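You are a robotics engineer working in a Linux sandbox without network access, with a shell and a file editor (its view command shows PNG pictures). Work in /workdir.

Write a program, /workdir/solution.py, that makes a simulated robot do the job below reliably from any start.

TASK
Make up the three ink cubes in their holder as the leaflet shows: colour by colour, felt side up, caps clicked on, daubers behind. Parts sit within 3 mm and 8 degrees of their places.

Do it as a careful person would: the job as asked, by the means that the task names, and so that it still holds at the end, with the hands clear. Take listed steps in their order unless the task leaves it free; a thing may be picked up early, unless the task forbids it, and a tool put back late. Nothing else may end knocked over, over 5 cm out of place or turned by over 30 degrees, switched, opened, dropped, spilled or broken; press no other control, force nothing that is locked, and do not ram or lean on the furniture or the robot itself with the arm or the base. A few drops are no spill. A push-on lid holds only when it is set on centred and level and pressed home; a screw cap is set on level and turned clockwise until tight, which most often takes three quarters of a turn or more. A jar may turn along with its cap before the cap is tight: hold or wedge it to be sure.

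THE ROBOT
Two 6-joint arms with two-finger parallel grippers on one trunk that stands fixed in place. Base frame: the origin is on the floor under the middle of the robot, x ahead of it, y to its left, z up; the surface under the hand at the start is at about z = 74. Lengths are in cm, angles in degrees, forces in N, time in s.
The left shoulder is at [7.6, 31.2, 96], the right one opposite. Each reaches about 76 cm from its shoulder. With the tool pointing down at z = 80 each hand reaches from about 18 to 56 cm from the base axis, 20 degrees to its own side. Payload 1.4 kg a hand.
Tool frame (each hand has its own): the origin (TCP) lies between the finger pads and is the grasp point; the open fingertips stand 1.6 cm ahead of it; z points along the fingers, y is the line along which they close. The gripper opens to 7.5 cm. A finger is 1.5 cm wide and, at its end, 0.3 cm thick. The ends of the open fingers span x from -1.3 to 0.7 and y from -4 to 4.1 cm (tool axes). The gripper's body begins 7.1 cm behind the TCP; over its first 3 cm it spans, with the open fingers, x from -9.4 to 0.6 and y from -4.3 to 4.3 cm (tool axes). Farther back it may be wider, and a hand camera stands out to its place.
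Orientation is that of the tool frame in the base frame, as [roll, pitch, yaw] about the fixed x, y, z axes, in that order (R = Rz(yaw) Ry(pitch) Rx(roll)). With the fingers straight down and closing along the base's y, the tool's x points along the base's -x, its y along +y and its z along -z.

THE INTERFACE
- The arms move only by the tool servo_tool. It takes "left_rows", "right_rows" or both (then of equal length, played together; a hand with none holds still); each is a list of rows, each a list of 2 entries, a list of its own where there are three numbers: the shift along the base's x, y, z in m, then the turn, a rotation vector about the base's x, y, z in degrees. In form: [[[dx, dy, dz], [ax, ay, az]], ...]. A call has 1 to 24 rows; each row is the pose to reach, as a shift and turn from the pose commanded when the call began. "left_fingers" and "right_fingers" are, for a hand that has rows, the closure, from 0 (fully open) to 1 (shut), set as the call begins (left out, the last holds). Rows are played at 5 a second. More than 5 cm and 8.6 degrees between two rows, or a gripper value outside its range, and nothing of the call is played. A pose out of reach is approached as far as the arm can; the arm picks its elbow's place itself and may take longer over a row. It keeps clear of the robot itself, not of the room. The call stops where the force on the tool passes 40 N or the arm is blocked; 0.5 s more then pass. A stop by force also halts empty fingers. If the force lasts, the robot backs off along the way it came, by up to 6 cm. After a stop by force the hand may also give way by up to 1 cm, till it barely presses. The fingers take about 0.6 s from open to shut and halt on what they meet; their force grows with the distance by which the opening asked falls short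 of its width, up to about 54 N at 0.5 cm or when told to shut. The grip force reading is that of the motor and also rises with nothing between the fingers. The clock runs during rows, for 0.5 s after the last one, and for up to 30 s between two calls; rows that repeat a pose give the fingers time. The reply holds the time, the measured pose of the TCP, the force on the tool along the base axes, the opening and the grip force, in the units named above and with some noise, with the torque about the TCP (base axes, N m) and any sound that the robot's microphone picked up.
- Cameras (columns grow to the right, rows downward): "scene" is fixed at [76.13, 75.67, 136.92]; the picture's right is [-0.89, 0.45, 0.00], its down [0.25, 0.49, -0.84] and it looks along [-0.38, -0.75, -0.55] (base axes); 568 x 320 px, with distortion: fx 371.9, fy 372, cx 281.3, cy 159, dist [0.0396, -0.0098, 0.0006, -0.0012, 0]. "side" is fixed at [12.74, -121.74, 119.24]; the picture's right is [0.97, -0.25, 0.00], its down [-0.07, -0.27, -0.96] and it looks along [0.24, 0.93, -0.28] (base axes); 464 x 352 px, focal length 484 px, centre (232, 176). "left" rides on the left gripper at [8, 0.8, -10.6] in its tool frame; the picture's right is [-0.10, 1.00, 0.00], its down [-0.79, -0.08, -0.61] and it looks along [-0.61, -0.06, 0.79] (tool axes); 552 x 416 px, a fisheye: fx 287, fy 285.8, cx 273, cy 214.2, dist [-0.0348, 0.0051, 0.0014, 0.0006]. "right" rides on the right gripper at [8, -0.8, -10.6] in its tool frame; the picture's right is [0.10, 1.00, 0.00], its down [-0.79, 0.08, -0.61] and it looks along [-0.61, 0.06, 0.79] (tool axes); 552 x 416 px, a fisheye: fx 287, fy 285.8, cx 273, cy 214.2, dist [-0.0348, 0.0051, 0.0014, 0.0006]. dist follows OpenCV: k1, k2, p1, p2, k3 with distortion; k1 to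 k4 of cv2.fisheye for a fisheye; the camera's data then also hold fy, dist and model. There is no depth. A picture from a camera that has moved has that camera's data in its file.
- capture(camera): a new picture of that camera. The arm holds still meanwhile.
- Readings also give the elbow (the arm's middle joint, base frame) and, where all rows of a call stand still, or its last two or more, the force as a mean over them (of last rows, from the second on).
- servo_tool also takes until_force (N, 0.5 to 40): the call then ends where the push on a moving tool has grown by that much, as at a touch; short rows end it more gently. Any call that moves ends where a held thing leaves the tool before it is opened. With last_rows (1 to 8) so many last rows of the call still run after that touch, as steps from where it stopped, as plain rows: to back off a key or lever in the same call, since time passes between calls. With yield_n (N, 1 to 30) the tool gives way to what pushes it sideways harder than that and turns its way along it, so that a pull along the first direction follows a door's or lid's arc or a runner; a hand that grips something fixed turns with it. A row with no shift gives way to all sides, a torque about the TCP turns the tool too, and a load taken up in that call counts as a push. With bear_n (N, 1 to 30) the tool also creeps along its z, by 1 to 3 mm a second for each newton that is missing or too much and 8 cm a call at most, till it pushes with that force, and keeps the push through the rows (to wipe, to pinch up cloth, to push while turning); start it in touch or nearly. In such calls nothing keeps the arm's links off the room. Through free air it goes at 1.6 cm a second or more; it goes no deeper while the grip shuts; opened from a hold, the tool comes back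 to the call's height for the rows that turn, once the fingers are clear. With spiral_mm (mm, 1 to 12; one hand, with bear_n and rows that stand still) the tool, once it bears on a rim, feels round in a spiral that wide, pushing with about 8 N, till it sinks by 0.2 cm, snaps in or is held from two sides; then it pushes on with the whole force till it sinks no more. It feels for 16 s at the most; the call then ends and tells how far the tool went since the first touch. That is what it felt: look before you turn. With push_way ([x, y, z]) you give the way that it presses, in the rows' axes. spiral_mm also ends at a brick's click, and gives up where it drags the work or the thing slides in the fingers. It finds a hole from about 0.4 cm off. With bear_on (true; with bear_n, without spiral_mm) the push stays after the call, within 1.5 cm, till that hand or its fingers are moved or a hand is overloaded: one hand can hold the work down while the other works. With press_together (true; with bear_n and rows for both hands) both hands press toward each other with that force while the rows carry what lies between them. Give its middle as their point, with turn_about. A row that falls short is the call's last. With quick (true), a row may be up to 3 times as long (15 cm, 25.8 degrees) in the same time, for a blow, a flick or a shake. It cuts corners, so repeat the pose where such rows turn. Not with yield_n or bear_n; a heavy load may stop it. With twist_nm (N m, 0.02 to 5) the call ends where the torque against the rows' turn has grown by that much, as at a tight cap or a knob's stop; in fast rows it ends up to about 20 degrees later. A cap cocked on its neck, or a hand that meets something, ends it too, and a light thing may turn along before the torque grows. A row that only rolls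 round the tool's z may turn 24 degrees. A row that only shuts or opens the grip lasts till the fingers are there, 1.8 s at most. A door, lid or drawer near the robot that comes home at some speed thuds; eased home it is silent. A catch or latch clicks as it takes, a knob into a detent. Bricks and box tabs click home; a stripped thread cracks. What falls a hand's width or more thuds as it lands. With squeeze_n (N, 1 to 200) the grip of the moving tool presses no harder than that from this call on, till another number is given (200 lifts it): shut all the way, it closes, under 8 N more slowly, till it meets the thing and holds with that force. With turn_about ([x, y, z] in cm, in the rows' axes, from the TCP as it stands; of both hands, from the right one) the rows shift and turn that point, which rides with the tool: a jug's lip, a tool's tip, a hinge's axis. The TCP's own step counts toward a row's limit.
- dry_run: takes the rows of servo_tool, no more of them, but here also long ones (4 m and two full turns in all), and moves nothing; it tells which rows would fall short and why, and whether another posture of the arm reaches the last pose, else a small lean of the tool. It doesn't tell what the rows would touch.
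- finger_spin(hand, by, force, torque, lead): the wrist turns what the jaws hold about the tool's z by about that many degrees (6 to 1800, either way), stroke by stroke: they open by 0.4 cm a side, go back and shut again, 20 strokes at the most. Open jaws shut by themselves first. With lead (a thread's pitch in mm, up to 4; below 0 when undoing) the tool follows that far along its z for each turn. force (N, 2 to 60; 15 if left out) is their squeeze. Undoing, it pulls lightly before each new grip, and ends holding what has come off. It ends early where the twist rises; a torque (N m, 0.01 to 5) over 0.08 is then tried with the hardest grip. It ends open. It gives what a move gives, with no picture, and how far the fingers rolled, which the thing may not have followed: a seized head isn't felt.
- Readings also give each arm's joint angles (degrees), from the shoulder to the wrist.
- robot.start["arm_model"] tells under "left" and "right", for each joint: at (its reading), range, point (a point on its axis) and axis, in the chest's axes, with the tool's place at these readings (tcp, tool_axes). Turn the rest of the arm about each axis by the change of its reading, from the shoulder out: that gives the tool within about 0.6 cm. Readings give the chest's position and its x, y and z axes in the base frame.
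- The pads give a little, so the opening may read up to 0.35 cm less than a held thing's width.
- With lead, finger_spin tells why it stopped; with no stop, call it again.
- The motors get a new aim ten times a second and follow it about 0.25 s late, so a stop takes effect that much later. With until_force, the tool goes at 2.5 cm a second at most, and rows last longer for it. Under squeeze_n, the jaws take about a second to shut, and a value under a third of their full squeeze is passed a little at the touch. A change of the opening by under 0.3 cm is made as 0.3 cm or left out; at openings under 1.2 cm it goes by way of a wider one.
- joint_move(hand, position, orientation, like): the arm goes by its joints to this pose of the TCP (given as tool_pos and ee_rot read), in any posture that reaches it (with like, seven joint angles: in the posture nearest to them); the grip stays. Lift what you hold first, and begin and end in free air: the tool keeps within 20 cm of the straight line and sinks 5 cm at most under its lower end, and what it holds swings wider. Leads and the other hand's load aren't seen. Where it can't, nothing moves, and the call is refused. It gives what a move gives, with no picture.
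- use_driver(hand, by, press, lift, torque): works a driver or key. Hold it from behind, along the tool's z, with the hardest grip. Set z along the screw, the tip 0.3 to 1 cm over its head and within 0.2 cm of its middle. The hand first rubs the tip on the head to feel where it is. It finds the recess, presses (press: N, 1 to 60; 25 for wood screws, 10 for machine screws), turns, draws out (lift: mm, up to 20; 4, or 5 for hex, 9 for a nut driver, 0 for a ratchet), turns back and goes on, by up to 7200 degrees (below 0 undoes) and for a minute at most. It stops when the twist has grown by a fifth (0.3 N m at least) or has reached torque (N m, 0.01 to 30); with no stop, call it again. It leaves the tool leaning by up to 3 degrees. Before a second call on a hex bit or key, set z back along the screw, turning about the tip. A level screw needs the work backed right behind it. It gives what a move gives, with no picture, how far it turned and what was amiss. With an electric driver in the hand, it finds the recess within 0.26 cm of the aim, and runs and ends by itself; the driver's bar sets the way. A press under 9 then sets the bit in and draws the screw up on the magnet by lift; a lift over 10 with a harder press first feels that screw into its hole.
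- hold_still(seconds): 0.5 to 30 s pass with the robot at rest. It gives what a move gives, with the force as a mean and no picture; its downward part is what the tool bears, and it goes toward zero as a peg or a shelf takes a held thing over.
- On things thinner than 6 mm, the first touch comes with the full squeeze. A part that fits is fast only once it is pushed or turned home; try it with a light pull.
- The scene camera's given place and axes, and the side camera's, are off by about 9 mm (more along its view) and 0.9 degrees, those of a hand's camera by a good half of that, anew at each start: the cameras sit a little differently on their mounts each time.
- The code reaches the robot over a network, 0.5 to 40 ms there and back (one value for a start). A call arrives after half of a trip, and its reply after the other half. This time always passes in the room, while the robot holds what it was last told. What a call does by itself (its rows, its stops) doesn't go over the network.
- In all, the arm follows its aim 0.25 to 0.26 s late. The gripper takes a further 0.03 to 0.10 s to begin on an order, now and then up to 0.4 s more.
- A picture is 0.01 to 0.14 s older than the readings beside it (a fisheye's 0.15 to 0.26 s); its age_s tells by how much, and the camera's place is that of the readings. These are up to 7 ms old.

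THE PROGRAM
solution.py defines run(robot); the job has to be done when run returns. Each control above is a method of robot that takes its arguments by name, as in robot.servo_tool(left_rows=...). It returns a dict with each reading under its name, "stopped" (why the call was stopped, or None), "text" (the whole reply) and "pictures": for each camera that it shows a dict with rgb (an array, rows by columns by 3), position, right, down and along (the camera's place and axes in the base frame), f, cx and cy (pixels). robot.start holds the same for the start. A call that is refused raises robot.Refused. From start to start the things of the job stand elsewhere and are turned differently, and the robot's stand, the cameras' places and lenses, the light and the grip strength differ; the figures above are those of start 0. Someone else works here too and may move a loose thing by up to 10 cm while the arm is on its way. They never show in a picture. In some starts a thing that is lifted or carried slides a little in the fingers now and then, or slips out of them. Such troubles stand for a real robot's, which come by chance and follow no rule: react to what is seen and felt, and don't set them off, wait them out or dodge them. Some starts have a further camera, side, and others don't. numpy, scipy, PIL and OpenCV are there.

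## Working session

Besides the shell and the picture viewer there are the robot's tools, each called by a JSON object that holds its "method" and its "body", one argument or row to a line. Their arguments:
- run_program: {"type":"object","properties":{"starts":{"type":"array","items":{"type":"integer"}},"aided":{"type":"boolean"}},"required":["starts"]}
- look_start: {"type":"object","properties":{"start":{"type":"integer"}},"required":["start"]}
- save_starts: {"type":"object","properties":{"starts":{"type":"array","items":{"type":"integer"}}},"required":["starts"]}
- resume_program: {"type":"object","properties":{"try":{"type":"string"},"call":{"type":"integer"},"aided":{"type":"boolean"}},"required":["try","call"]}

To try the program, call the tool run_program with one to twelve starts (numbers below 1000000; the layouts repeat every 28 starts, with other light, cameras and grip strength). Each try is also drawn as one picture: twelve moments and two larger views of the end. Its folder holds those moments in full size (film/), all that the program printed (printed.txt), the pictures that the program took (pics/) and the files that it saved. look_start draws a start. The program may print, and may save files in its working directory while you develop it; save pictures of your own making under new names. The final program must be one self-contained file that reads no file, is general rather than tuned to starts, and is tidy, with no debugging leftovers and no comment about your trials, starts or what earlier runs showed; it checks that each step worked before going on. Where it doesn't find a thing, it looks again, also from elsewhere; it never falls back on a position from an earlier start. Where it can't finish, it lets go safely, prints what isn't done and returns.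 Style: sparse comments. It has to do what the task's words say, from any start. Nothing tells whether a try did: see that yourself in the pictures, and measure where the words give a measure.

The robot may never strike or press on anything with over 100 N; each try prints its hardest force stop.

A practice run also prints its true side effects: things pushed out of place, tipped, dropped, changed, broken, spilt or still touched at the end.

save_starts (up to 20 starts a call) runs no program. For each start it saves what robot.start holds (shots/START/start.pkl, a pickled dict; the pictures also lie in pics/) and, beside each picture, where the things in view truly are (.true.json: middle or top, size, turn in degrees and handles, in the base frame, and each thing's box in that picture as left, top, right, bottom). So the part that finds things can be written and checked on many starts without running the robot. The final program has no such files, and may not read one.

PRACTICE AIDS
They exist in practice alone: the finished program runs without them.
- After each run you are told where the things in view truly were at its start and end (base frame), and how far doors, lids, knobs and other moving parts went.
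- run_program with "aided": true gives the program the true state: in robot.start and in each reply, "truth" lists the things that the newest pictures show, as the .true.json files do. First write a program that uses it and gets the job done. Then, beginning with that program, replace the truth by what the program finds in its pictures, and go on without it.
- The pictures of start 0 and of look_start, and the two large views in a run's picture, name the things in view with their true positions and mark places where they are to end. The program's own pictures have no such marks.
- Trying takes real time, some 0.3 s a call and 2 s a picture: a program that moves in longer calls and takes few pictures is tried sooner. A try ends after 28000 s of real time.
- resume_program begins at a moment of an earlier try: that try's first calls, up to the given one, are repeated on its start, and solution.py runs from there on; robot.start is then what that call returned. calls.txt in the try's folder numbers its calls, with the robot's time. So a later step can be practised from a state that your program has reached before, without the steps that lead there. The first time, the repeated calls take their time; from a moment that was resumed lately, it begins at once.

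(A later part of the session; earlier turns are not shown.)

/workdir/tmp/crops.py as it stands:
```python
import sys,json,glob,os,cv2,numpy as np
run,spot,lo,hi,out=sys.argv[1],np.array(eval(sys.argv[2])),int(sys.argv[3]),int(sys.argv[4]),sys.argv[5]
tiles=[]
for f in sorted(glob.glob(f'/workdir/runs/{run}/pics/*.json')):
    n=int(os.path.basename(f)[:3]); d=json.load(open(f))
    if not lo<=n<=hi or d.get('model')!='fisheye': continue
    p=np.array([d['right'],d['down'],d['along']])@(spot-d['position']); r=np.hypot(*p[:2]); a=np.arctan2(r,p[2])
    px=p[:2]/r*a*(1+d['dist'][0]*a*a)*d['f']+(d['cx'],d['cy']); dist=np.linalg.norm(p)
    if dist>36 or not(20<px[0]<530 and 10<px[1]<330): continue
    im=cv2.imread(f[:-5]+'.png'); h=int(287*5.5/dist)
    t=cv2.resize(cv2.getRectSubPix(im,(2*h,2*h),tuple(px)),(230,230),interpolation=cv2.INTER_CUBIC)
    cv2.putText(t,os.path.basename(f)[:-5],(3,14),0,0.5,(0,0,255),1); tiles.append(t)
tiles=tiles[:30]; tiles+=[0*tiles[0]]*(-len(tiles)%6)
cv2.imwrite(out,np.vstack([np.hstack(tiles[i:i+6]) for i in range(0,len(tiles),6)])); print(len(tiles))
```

{"method": "run_program", "body": {
  "starts": [79,80,81,82,83,84,85,86,87,88,89,90]
}}

```text
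start 79: the program ran to its end; ended at 807 s after 440 calls; force stops 0; side effects: none; picture: runs/039_start79/film.png
truly, at the start (base frame, cm): orange cube base middle [60.1, -8.8, 75.0], turned -8.0 degrees; orange felt insert middle [38.7, -14.9, 74.7], turned 73.0 degrees; orange ink dauber middle [39.5, 18.0, 76.4], turned -95.0 degrees; purple cube base middle [60.5, 12.0, 75.0], turned -158.0 degrees; purple felt insert middle [39.9, 5.3, 74.7], turned 74.0 degrees; purple ink dauber middle [41.2, -29.3, 76.4], turned 47.0 degrees; teal cube base middle [38.9, -3.8, 75.0], turned 178.0 degrees; teal felt insert middle [56.9, -23.1, 74.7], turned -145.0 degrees; teal ink dauber middle [51.1, -22.6, 76.4], turned -82.0 degrees; orange cube cap middle [50.9, 12.3, 74.8], turned -126.0 degrees; purple cube cap middle [42.7, -21.9, 74.8], turned -58.0 degrees; teal cube cap middle [50.0, 21.1, 74.8], turned -100.0 degrees
truly, at the end (base frame, cm): orange cube base middle [46.8, 2.4, 76.3], turned 0.0 degrees; orange felt insert middle [46.9, 2.4, 77.4], turned 90.0 degrees; orange ink dauber middle [52.5, 2.5, 77.7], turned -95.0 degrees; purple cube base middle [46.7, -5.0, 76.3], turned 180.0 degrees; purple felt insert middle [46.7, -5.1, 77.4], turned 90.0 degrees; purple ink dauber middle [52.5, -5.1, 77.7], turned 47.0 degrees; teal cube base middle [46.7, -12.5, 76.3], turned 180.0 degrees; teal felt insert middle [46.8, -12.5, 77.4], turned 180.0 degrees; teal ink dauber middle [52.5, -12.5, 77.7], turned -97.0 degrees; orange cube cap middle [46.8, 2.4, 77.7], turned -90.0 degrees; purple cube cap middle [46.7, -5.0, 77.7], turned -90.0 degrees; teal cube cap middle [46.7, -12.5, 77.7], turned -180.0 degrees

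start 80: the program ran to its end; ended at 803 s after 433 calls; force stops 0; side effects: none; picture: runs/039_start80/film.png
truly, at the start (base frame, cm): orange cube base middle [25.3, -12.6, 75.0], turned -16.0 degrees; orange felt insert middle [54.0, -31.1, 74.7], turned -154.0 degrees; orange ink dauber middle [53.1, 30.1, 76.4], turned 9.0 degrees; purple cube base middle [62.5, 9.2, 75.0], turned -83.0 degrees; purple felt insert middle [60.4, -4.3, 74.7], turned 56.0 degrees; purple ink dauber middle [37.0, -20.9, 76.4], turned 125.0 degrees; teal cube base middle [35.9, -9.3, 75.0], turned 125.0 degrees; teal felt insert middle [35.7, 10.0, 74.7], turned 96.0 degrees; teal ink dauber middle [52.0, -11.2, 76.4], turned -69.0 degrees; orange cube cap middle [39.5, 23.7, 74.8], turned -55.0 degrees; purple cube cap middle [52.5, -19.6, 74.8], turned 24.0 degrees; teal cube cap middle [64.0, 25.8, 74.8], turned -150.0 degrees
truly, at the end (base frame, cm): orange cube base middle [46.8, 12.5, 76.3], turned 90.0 degrees; orange felt insert middle [46.8, 12.5, 77.4], turned -90.0 degrees; orange ink dauber middle [52.6, 12.5, 77.7], turned 9.0 degrees; purple cube base middle [46.8, 5.0, 76.3], turned -90.0 degrees; purple felt insert middle [46.8, 5.0, 77.4], turned 0.0 degrees; purple ink dauber middle [52.6, 5.0, 77.7], turned 140.0 degrees; teal cube base middle [46.8, -2.5, 76.3], turned 90.0 degrees; teal felt insert middle [46.8, -2.5, 77.4], turned 0.0 degrees; teal ink dauber middle [52.6, -2.5, 77.7], turned -83.0 degrees; orange cube cap middle [46.8, 12.5, 77.7], turned -90.0 degrees; purple cube cap middle [46.8, 5.0, 77.7], turned 0.0 degrees; teal cube cap middle [46.8, -2.5, 77.7], turned 180.0 degrees

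start 81: the program ran to its end; ended at 1011 s after 553 calls; force stops 0; side effects: none; picture: runs/039_start81/film.png
truly, at the start (base frame, cm): orange cube base middle [29.4, 4.4, 75.0], turned -152.0 degrees; orange felt insert middle [59.1, -9.0, 74.7], turned -77.0 degrees; orange ink dauber middle [46.1, 15.7, 76.4], turned -124.0 degrees; purple cube base middle [47.9, 34.9, 75.0], turned 161.0 degrees; purple felt insert middle [60.7, 0.7, 74.7], turned -168.0 degrees; purple ink dauber middle [31.4, -20.3, 76.4], turned -69.0 degrees; teal cube base middle [36.4, -4.7, 75.0], turned 177.0 degrees; teal felt insert middle [66.9, -15.9, 74.7], turned 170.0 degrees; teal ink dauber middle [49.4, -23.2, 76.4], turned -64.0 degrees; orange cube cap middle [52.3, 22.7, 74.8], turned -76.0 degrees; purple cube cap middle [39.1, -16.6, 74.8], turned 70.0 degrees; teal cube cap middle [61.8, 18.5, 74.8], turned 97.0 degrees
truly, at the end (base frame, cm): orange cube base middle [46.8, 7.5, 76.3], turned -90.0 degrees; orange felt insert middle [46.8, 7.4, 77.4], turned -90.0 degrees; orange ink dauber middle [52.6, 7.5, 77.7], turned -110.0 degrees; purple cube base middle [46.8, 0.0, 76.3], turned 90.0 degrees; purple felt insert middle [46.8, 0.0, 77.4], turned -89.0 degrees; purple ink dauber middle [52.6, 0.0, 77.7], turned -9.0 degrees; teal cube base middle [46.8, -7.6, 76.3], turned 180.0 degrees; teal felt insert middle [46.8, -7.6, 77.4], turned 180.0 degrees; teal ink dauber middle [52.6, -7.6, 77.7], turned -80.0 degrees; orange cube cap middle [46.8, 7.5, 77.7], turned -90.0 degrees; purple cube cap middle [46.8, 0.0, 77.7], turned 0.0 degrees; teal cube cap middle [46.8, -7.6, 77.7], turned 90.0 degrees
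purple base: stopped in row 8 (left hand): the held thing left the tool; the commanded pose is now the measured one

start 82: the program ran to its end; ended at 983 s after 540 calls; force stops 0; side effects: none; picture: runs/039_start82/film.png
truly, at the start (base frame, cm): orange cube base middle [64.0, -39.8, 75.0], turned 62.0 degrees; orange felt insert middle [42.4, -30.3, 74.7], turned 170.0 degrees; orange ink dauber middle [56.8, 16.2, 76.4], turned -90.0 degrees; purple cube base middle [60.3, -18.8, 75.0], turned 14.0 degrees; purple felt insert middle [42.1, 12.0, 74.7], turned -166.0 degrees; purple ink dauber middle [51.9, -35.7, 76.4], turned -119.0 degrees; teal cube base middle [59.5, -3.4, 75.0], turned -167.0 degrees; teal felt insert middle [62.7, -32.5, 74.7], turned 172.0 degrees; teal ink dauber middle [54.9, -23.9, 76.4], turned -75.0 degrees; orange cube cap middle [47.1, 26.6, 74.8], turned -4.0 degrees; purple cube cap middle [33.0, -22.4, 74.8], turned -79.0 degrees; teal cube cap middle [53.9, 22.5, 74.8], turned -99.0 degrees
truly, at the end (base frame, cm): orange cube base middle [46.8, 2.5, 76.3], turned 90.0 degrees; orange felt insert middle [46.8, 2.5, 77.4], turned 180.0 degrees; orange ink dauber middle [52.6, 2.4, 77.7], turned -91.0 degrees; purple cube base middle [46.8, -5.0, 76.3], turned 0.0 degrees; purple felt insert middle [46.8, -4.9, 77.4], turned 180.0 degrees; purple ink dauber middle [52.5, -5.1, 77.7], turned -119.0 degrees; teal cube base middle [46.7, -12.5, 76.3], turned 180.0 degrees; teal felt insert middle [46.7, -12.5, 77.4], turned -180.0 degrees; teal ink dauber middle [52.6, -12.6, 77.7], turned -76.0 degrees; orange cube cap middle [46.8, 2.5, 77.7], turned 0.0 degrees; purple cube cap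 middle [46.8, -5.0, 77.7], turned -180.0 degrees; teal cube cap middle [46.7, -12.5, 77.7], turned 90.0 degrees
purple cap: stopped in row 8 (right hand): the held thing left the tool; the commanded pose is now the measured one

start 83: the program ran to its end; ended at 1112 s after 633 calls; force stops 0; side effects: none; picture: runs/039_start83/film.png
truly, at the start (base frame, cm): orange cube base middle [74.4, -37.1, 75.0], turned 43.0 degrees; orange felt insert middle [36.0, -35.2, 74.7], turned -89.0 degrees; orange ink dauber middle [55.5, 12.4, 76.4], turned 32.0 degrees; purple cube base middle [57.5, -10.0, 75.0], turned 2.0 degrees; purple felt insert middle [56.2, 29.3, 74.7], turned 121.0 degrees; purple ink dauber middle [52.2, -35.3, 76.4], turned -80.0 degrees; teal cube base middle [30.9, 12.7, 75.0], turned -48.0 degrees; teal felt insert middle [37.8, -43.5, 74.7], turned -80.0 degrees; teal ink dauber middle [63.8, -18.7, 76.4], turned -5.0 degrees; orange cube cap middle [51.3, 19.9, 74.8], turned -94.0 degrees; purple cube cap middle [51.1, -27.8, 74.8], turned 177.0 degrees; teal cube cap middle [62.2, 12.9, 74.8], turned 144.0 degrees
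truly, at the end (base frame, cm): orange cube base middle [46.7, -2.5, 76.3], turned 0.0 degrees; orange felt insert middle [46.7, -2.5, 77.4], turned -90.0 degrees; orange ink dauber middle [52.6, -2.5, 77.7], turned 32.0 degrees; purple cube base middle [46.7, -10.0, 76.3], turned 0.0 degrees; purple felt insert middle [46.8, -10.0, 77.4], turned 90.0 degrees; purple ink dauber middle [52.6, -10.1, 77.7], turned -80.0 degrees; teal cube base middle [46.8, -17.5, 76.3], turned -90.0 degrees; teal felt insert middle [46.8, -17.5, 77.4], turned -90.0 degrees; teal ink dauber middle [52.6, -17.5, 77.7], turned -21.0 degrees; orange cube cap middle [46.7, -2.5, 77.7], turned -90.0 degrees; purple cube cap middle [46.7, -10.0, 77.7], turned -180.0 degrees; teal cube cap middle [46.8, -17.5, 77.7], turned 90.0 degrees
orange felt: it does not go in
orange felt: it does not go in

start 84: the program ran to its end; ended at 892 s after 477 calls; force stops 0; side effects: none; picture: runs/039_start84/film.png
truly, at the start (base frame, cm): orange cube base middle [42.3, -41.5, 75.0], turned 44.0 degrees; orange felt insert middle [57.5, -22.2, 74.7], turned 8.0 degrees; orange ink dauber middle [49.3, 17.0, 76.4], turned -2.0 degrees; purple cube base middle [35.8, 19.8, 75.0], turned -6.0 degrees; purple felt insert middle [45.5, 26.5, 74.7], turned 116.0 degrees; purple ink dauber middle [54.3, -27.4, 76.4], turned -81.0 degrees; teal cube base middle [53.1, 30.2, 75.0], turned 111.0 degrees; teal felt insert middle [39.7, 6.7, 74.7], turned -32.0 degrees; teal ink dauber middle [58.4, -9.1, 76.4], turned 4.0 degrees; orange cube cap middle [42.1, 14.6, 74.8], turned -79.0 degrees; purple cube cap middle [33.5, -18.5, 74.8], turned -119.0 degrees; teal cube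 cap middle [57.3, 17.1, 74.8], turned -111.0 degrees
truly, at the end (base frame, cm): orange cube base middle [46.8, 2.5, 76.3], turned 90.0 degrees; orange felt insert middle [46.8, 2.4, 77.4], turned 0.0 degrees; orange ink dauber middle [52.6, 2.5, 77.7], turned 12.0 degrees; purple cube base middle [46.8, -5.0, 76.3], turned 0.0 degrees; purple felt insert middle [46.9, -4.9, 77.4], turned 90.0 degrees; purple ink dauber middle [52.6, -5.0, 77.7], turned -82.0 degrees; teal cube base middle [46.8, -12.5, 76.3], turned 90.0 degrees; teal felt insert middle [46.9, -12.5, 77.4], turned -180.0 degrees; teal ink dauber middle [52.5, -12.6, 77.7], turned -11.0 degrees; orange cube cap middle [46.8, 2.5, 77.7], turned -90.0 degrees; purple cube cap middle [46.8, -5.0, 77.7], turned 180.0 degrees; teal cube cap middle [46.8, -12.5, 77.7], turned -180.0 degrees

start 85: the program ran to its end; ended at 1408 s after 736 calls; force stops 0; side effects: none; picture: runs/039_start85/film.png
truly, at the start (base frame, cm): orange cube base middle [41.8, -20.1, 75.0], turned -89.0 degrees; orange felt insert middle [35.5, -29.7, 74.7], turned -42.0 degrees; orange ink dauber middle [44.5, 11.5, 76.4], turned -102.0 degrees; purple cube base middle [41.1, -5.8, 75.0], turned -51.0 degrees; purple felt insert middle [77.8, 29.7, 74.7], turned 9.0 degrees; purple ink dauber middle [53.1, -32.8, 76.4], turned -166.0 degrees; teal cube base middle [41.3, 2.7, 75.0], turned -30.0 degrees; teal felt insert middle [61.9, -15.7, 74.7], turned -62.0 degrees; teal ink dauber middle [58.7, -26.6, 76.4], turned 17.0 degrees; orange cube cap middle [47.0, 24.3, 74.8], turned 18.0 degrees; purple cube cap middle [42.5, -13.1, 74.8], turned -101.0 degrees; teal cube cap middle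 [54.6, 24.7, 74.8], turned 88.0 degrees
truly, at the end (base frame, cm): orange cube base middle [51.8, 2.5, 76.3], turned -90.0 degrees; orange felt insert middle [51.8, 2.5, 77.4], turned 0.0 degrees; orange ink dauber middle [57.6, 2.5, 77.7], turned -87.0 degrees; purple cube base middle [51.8, -5.0, 76.3], turned -90.0 degrees; purple felt insert middle [51.8, -5.0, 77.4], turned -90.0 degrees; purple ink dauber middle [57.6, -5.0, 77.7], turned -152.0 degrees; teal cube base middle [51.8, -12.5, 76.3], turned -90.0 degrees; teal felt insert middle [51.8, -12.5, 77.4], turned -90.0 degrees; teal ink dauber middle [57.6, -12.5, 77.7], turned 17.0 degrees; orange cube cap middle [51.8, 2.5, 77.7], turned 0.0 degrees; purple cube cap middle [51.8, -5.0, 77.7], turned -90.0 degrees; teal cube cap middle [51.8, -12.5, 77.7], turned -90.0 degrees
orange felt: it was not found

start 86: the program ran to its end; ended at 904 s after 490 calls; force stops 0; side effects: none; picture: runs/039_start86/film.png
truly, at the start (base frame, cm): orange cube base middle [25.6, -12.3, 75.0], turned 101.0 degrees; orange felt insert middle [47.4, -43.8, 74.7], turned -120.0 degrees; orange ink dauber middle [60.6, 10.1, 76.4], turned -79.0 degrees; purple cube base middle [54.4, 11.9, 75.0], turned 31.0 degrees; purple felt insert middle [60.5, -1.7, 74.7], turned 106.0 degrees; purple ink dauber middle [58.5, -25.6, 76.4], turned 132.0 degrees; teal cube base middle [29.7, -0.6, 75.0], turned 53.0 degrees; teal felt insert middle [49.0, -25.2, 74.7], turned -71.0 degrees; teal ink dauber middle [57.2, -8.9, 76.4], turned 8.0 degrees; orange cube cap middle [37.2, 8.0, 74.8], turned 117.0 degrees; purple cube cap middle [36.3, -19.3, 74.8], turned 90.0 degrees; teal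 cube cap middle [58.9, 20.5, 74.8], turned -69.0 degrees
truly, at the end (base frame, cm): orange cube base middle [46.8, 2.5, 76.3], turned 180.0 degrees; orange felt insert middle [46.8, 2.5, 77.4], turned -90.0 degrees; orange ink dauber middle [52.6, 2.5, 77.7], turned -64.0 degrees; purple cube base middle [46.8, -5.0, 76.3], turned 90.0 degrees; purple ink dauber middle [52.6, -5.0, 77.7], turned 132.0 degrees; teal cube base middle [46.7, -12.5, 76.3], turned 0.0 degrees; teal felt insert middle [46.7, -12.5, 77.4], turned -90.0 degrees; teal ink dauber middle [52.6, -12.5, 77.7], turned -7.0 degrees; orange cube cap middle [46.8, 2.5, 77.7], turned 180.0 degrees; purple cube cap middle [46.8, -5.0, 77.7], turned 90.0 degrees; teal cube cap middle [46.7, -12.5, 77.7], turned 180.0 degrees

start 87: the program ran to its end; ended at 860 s after 506 calls; force stops 0; side effects: none; picture: runs/039_start87/film.png
truly, at the start (base frame, cm): orange cube base middle [63.6, -19.6, 75.0], turned -53.0 degrees; orange felt insert middle [61.2, 1.3, 74.7], turned 166.0 degrees; orange ink dauber middle [66.9, 41.7, 76.4], turned 94.0 degrees; purple cube base middle [42.4, 32.8, 75.0], turned -123.0 degrees; purple felt insert middle [40.3, 44.8, 74.7], turned -135.0 degrees; purple ink dauber middle [47.0, -7.4, 76.4], turned -72.0 degrees; teal cube base middle [41.3, 23.3, 75.0], turned 145.0 degrees; teal felt insert middle [66.5, -1.7, 74.7], turned -129.0 degrees; teal ink dauber middle [45.1, 15.2, 76.4], turned 103.0 degrees; orange cube cap middle [51.1, 38.6, 74.8], turned -91.0 degrees; purple cube cap middle [45.9, 7.0, 74.8], turned -75.0 degrees; teal cube cap middle [62.4, 47.7, 74.8], turned 178.0 degrees
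truly, at the end (base frame, cm): orange cube base middle [51.8, 27.4, 76.3], turned 0.0 degrees; orange felt insert middle [51.8, 27.5, 77.4], turned 180.0 degrees; orange ink dauber middle [57.6, 27.5, 77.7], turned 64.0 degrees; purple cube base middle [51.8, 20.0, 76.3], turned -90.0 degrees; purple felt insert middle [51.8, 20.0, 77.4], turned 180.0 degrees; purple ink dauber middle [57.6, 20.0, 77.7], turned -27.0 degrees; teal cube base middle [51.8, 12.5, 76.3], turned -180.0 degrees; teal felt insert middle [51.8, 12.5, 77.4], turned -90.0 degrees; teal ink dauber middle [57.6, 12.5, 77.7], turned 117.0 degrees; orange cube cap middle [51.8, 27.4, 77.7], turned -90.0 degrees; purple cube cap middle [51.8, 20.0, 77.7], turned -90.0 degrees; teal cube cap middle [51.8, 12.5, 77.7], turned -180.0 degrees

start 88: the program ran to its end; ended at 850 s after 473 calls; force stops 0; side effects: none; picture: runs/039_start88/film.png
truly, at the start (base frame, cm): orange cube base middle [31.4, 3.0, 75.0], turned -74.0 degrees; orange felt insert middle [62.3, -20.0, 74.7], turned -44.0 degrees; orange ink dauber middle [51.7, 31.2, 76.4], turned -70.0 degrees; purple cube base middle [30.9, 25.9, 75.0], turned 85.0 degrees; purple felt insert middle [57.8, -2.4, 74.7], turned 159.0 degrees; purple ink dauber middle [48.0, -31.7, 76.4], turned -58.0 degrees; teal cube base middle [60.7, 17.1, 75.0], turned -36.0 degrees; teal felt insert middle [43.8, -23.4, 74.7], turned 105.0 degrees; teal ink dauber middle [56.2, -7.2, 76.4], turned -113.0 degrees; orange cube cap middle [51.8, 22.1, 74.8], turned -91.0 degrees; purple cube cap middle [48.9, -17.7, 74.8], turned -78.0 degrees; teal cube cap middle [63.7, 30.3, 74.8], turned -109.0 degrees
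truly, at the end (base frame, cm): orange cube base middle [46.8, 7.5, 76.3], turned 0.0 degrees; orange felt insert middle [46.8, 7.5, 77.4], turned -90.0 degrees; orange ink dauber middle [52.6, 7.5, 77.7], turned -70.0 degrees; purple cube base middle [46.8, 0.0, 76.3], turned 180.0 degrees; purple felt insert middle [46.8, 0.0, 77.4], turned 90.0 degrees; purple ink dauber middle [52.6, 0.0, 77.7], turned -43.0 degrees; teal cube base middle [46.8, -7.6, 76.3], turned 0.0 degrees; teal felt insert middle [46.8, -7.6, 77.4], turned 90.0 degrees; teal ink dauber middle [52.6, -7.6, 77.7], turned -113.0 degrees; orange cube cap middle [46.8, 7.5, 77.7], turned -90.0 degrees; purple cube cap middle [46.8, 0.0, 77.7], turned -90.0 degrees; teal cube cap middle [46.8, -7.6, 77.7], turned -90.0 degrees
purple base: the grip has to be planned anew
purple felt: the grip has to be planned anew

start 89: the program ran to its end; ended at 781 s after 460 calls; force stops 0; side effects: none; picture: runs/039_start89/film.png
truly, at the start (base frame, cm): orange cube base middle [40.2, -13.5, 75.0], turned 119.0 degrees; orange felt insert middle [61.2, -25.5, 74.7], turned 76.0 degrees; orange ink dauber middle [60.6, 1.2, 76.4], turned -95.0 degrees; purple cube base middle [53.6, 6.5, 75.0], turned -47.0 degrees; purple felt insert middle [61.4, -18.4, 74.7], turned -155.0 degrees; purple ink dauber middle [49.9, -47.6, 76.4], turned -60.0 degrees; teal cube base middle [32.5, -12.5, 75.0], turned 42.0 degrees; teal felt insert middle [38.8, -27.2, 74.7], turned 114.0 degrees; teal ink dauber middle [53.7, -37.7, 76.4], turned -89.0 degrees; orange cube cap middle [37.0, 1.1, 74.8], turned -119.0 degrees; purple cube cap middle [40.9, -37.0, 74.8], turned -72.0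 degrees; teal cube cap middle [55.1, 13.8, 74.8], turned 109.0 degrees
truly, at the end (base frame, cm): orange cube base middle [46.7, -7.5, 76.3], turned 90.0 degrees; orange felt insert middle [46.8, -7.5, 77.4], turned 90.0 degrees; orange ink dauber middle [52.5, -7.6, 77.7], turned -155.0 degrees; purple cube base middle [46.7, -15.0, 76.3], turned -90.0 degrees; purple felt insert middle [46.8, -14.9, 77.4], turned -180.0 degrees; purple ink dauber middle [52.6, -15.1, 77.7], turned -30.0 degrees; teal cube base middle [46.7, -22.5, 76.3], turned 0.0 degrees; teal felt insert middle [46.8, -22.5, 77.4], turned 90.0 degrees; teal ink dauber middle [52.6, -22.5, 77.7], turned -75.0 degrees; orange cube cap middle [46.7, -7.5, 77.7], turned -180.0 degrees; purple cube cap middle [46.7, -15.0, 77.7], turned -90.0 degrees; teal cube cap middle [46.7, -22.5, 77.7], turned 0.0 degrees

start 90: the program ran to its end; ended at 878 s after 504 calls; force stops 0; side effects: none; picture: runs/039_start90/film.png
truly, at the start (base frame, cm): orange cube base middle [57.2, -40.0, 75.0], turned 91.0 degrees; orange felt insert middle [69.7, -41.1, 74.7], turned 180.0 degrees; orange ink dauber middle [55.2, 12.1, 76.4], turned -80.0 degrees; purple cube base middle [43.7, -18.7, 75.0], turned 69.0 degrees; purple felt insert middle [64.3, -14.9, 74.7], turned -123.0 degrees; purple ink dauber middle [47.6, -42.4, 76.4], turned -98.0 degrees; teal cube base middle [47.6, 4.3, 75.0], turned -127.0 degrees; teal felt insert middle [62.1, -24.8, 74.7], turned -166.0 degrees; teal ink dauber middle [62.1, -34.6, 76.4], turned -67.0 degrees; orange cube cap middle [38.9, 1.0, 74.8], turned -77.0 degrees; purple cube cap middle [51.8, -30.2, 74.8], turned -89.0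 degrees; teal cube cap middle [58.0, 18.2, 74.8], turned -88.0 degrees
truly, at the end (base frame, cm): orange cube base middle [51.8, -7.5, 76.3], turned 90.0 degrees; orange felt insert middle [51.9, -7.5, 77.4], turned -180.0 degrees; orange ink dauber middle [57.6, -7.6, 77.7], turned -156.0 degrees; purple cube base middle [51.8, -15.0, 76.3], turned 90.0 degrees; purple felt insert middle [51.8, -15.0, 77.4], turned -180.0 degrees; purple ink dauber middle [57.6, -15.0, 77.7], turned -82.0 degrees; teal cube base middle [51.7, -22.5, 76.3], turned -180.0 degrees; teal felt insert middle [51.7, -22.5, 77.4], turned -180.0 degrees; teal ink dauber middle [57.6, -22.5, 77.7], turned -68.0 degrees; orange cube cap middle [51.8, -7.5, 77.7], turned -90.0 degrees; purple cube cap middle [51.8, -15.0, 77.7], turned 0.0 degrees; teal cube cap middle [51.7, -22.5, 77.7], turned 90.0 degrees
```

```bash
cd /workdir; python tmp/crops.py 039_start86 "(46.8,-5,77.3)" 180 380 tmp/a.png; python tmp/crops.py 039_start83 "(46.8,-2.5,77.3)" 330 470 tmp/b.png
```

```text
30
24
```

View /workdir/tmp/a.png

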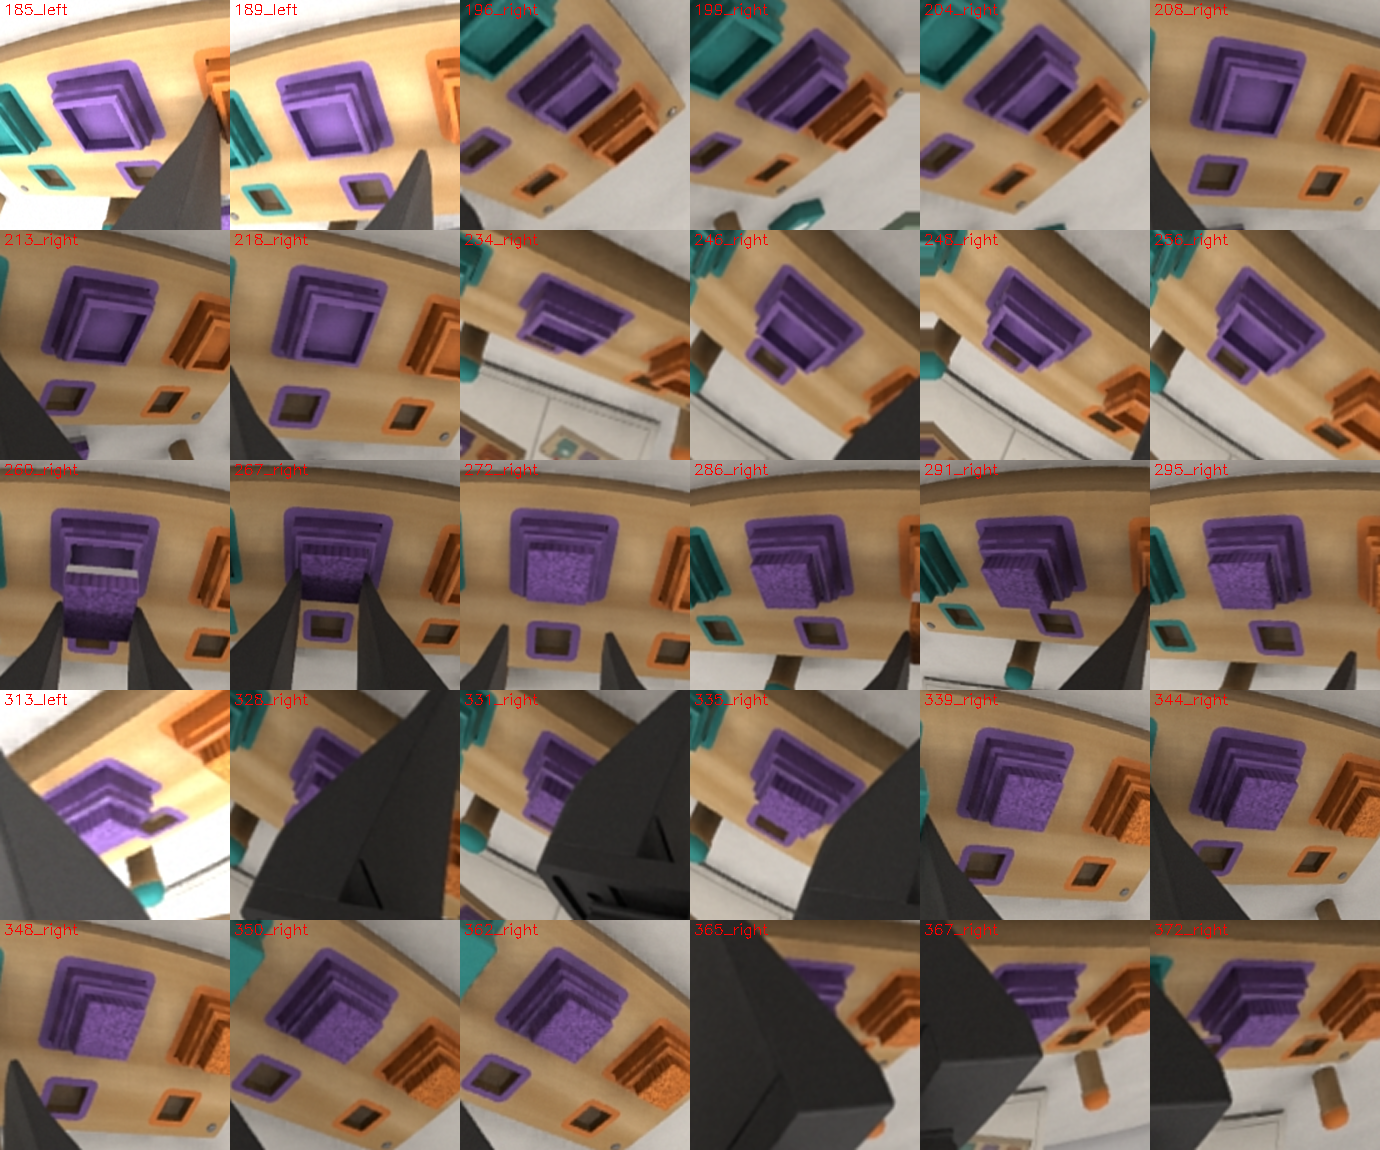

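View /workdir/tmp/b.png

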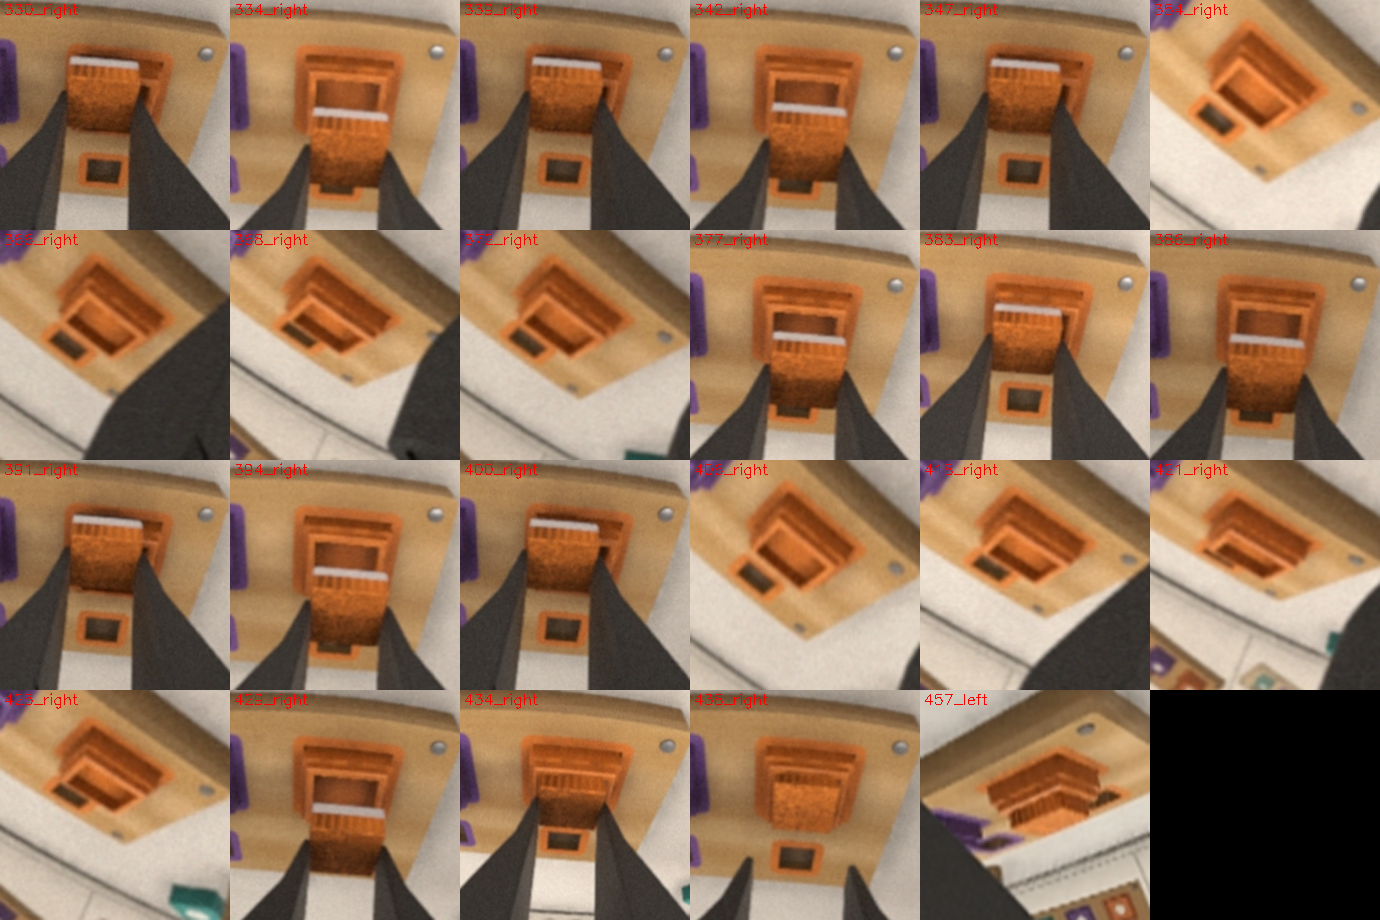

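```bash
cd /workdir; cmp solution.py tmp/final_v2.py && echo same; wc solution.py; ls; ls src tmp | head -120; cat build.sh
```

```text
same
 1812 10747 86636 solution.py
build.sh
pics
runs
shots
solution.py
src
start0
tmp
src:
a_geom.py
b_shapes.py
c_view.py
d_find.py
e_arm.py
f_plan.py
g_scene.py
h_job.py

tmp:
a.png
a1.png
a2.png
b.png
bds.pkl
bds.py
bt.py
bv.py
c1.py
c2.py
c2a.txt
col.py
common.py
cov.py
crops.py
dev.py
devwrap.py
dims.py
ds.pkl
ds.py
exp1.py
exp2.py
exp3.py
exp4.py
exp5.py
exp_block.py
exp_body.py
exp_burst.py
exp_drop.py
exp_felt.py
exp_osc.py
f2.py
ff.pkl
ff.py
final_v1.py
final_v2.py
fv.py
grid.py
hf.pkl
hfit.py
kin.py
kin2.py
l1.py
l10.py
l11.py
l2.py
l3.py
l4.py
l5.py
l6.py
l7.py
l8.py
l9.py
lag.py
lf.py
lib0.py
m1.png
m1.py
m2.png
m2.py
m3.py
m4.py
m5.py
m6.py
m7.py
mont.py
ok.py
pf.pkl
pics.py
plansim.py
ps1.txt
ps2.txt
r1.py
r2.py
r3.py
r4.py
r5.py
replay.py
same.py
scale.py
sh.py
show.py
src_v1
src_v2
src_v3
src_v4
src_v5
src_v6
sunk.py
t1.py
t10.py
t11.py
t12.py
t2.py
t3.py
t4.py
t5.py
t6.py
t7.py
t8.py
t9.py
tipcal.py
tr.sh
v1.py
v2.py
v3.py
var.py
#!/bin/bash
cd /workdir
if [ "$1" = final ]; then cat src/[a-z]_*.py | grep -v '# dev$' > solution.py; else cat src/[a-z]_*.py $1 tmp/devwrap.py > solution.py; fi
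python -c "import ast;ast.parse(open('/workdir/solution.py').read())" && wc -l solution.py
```

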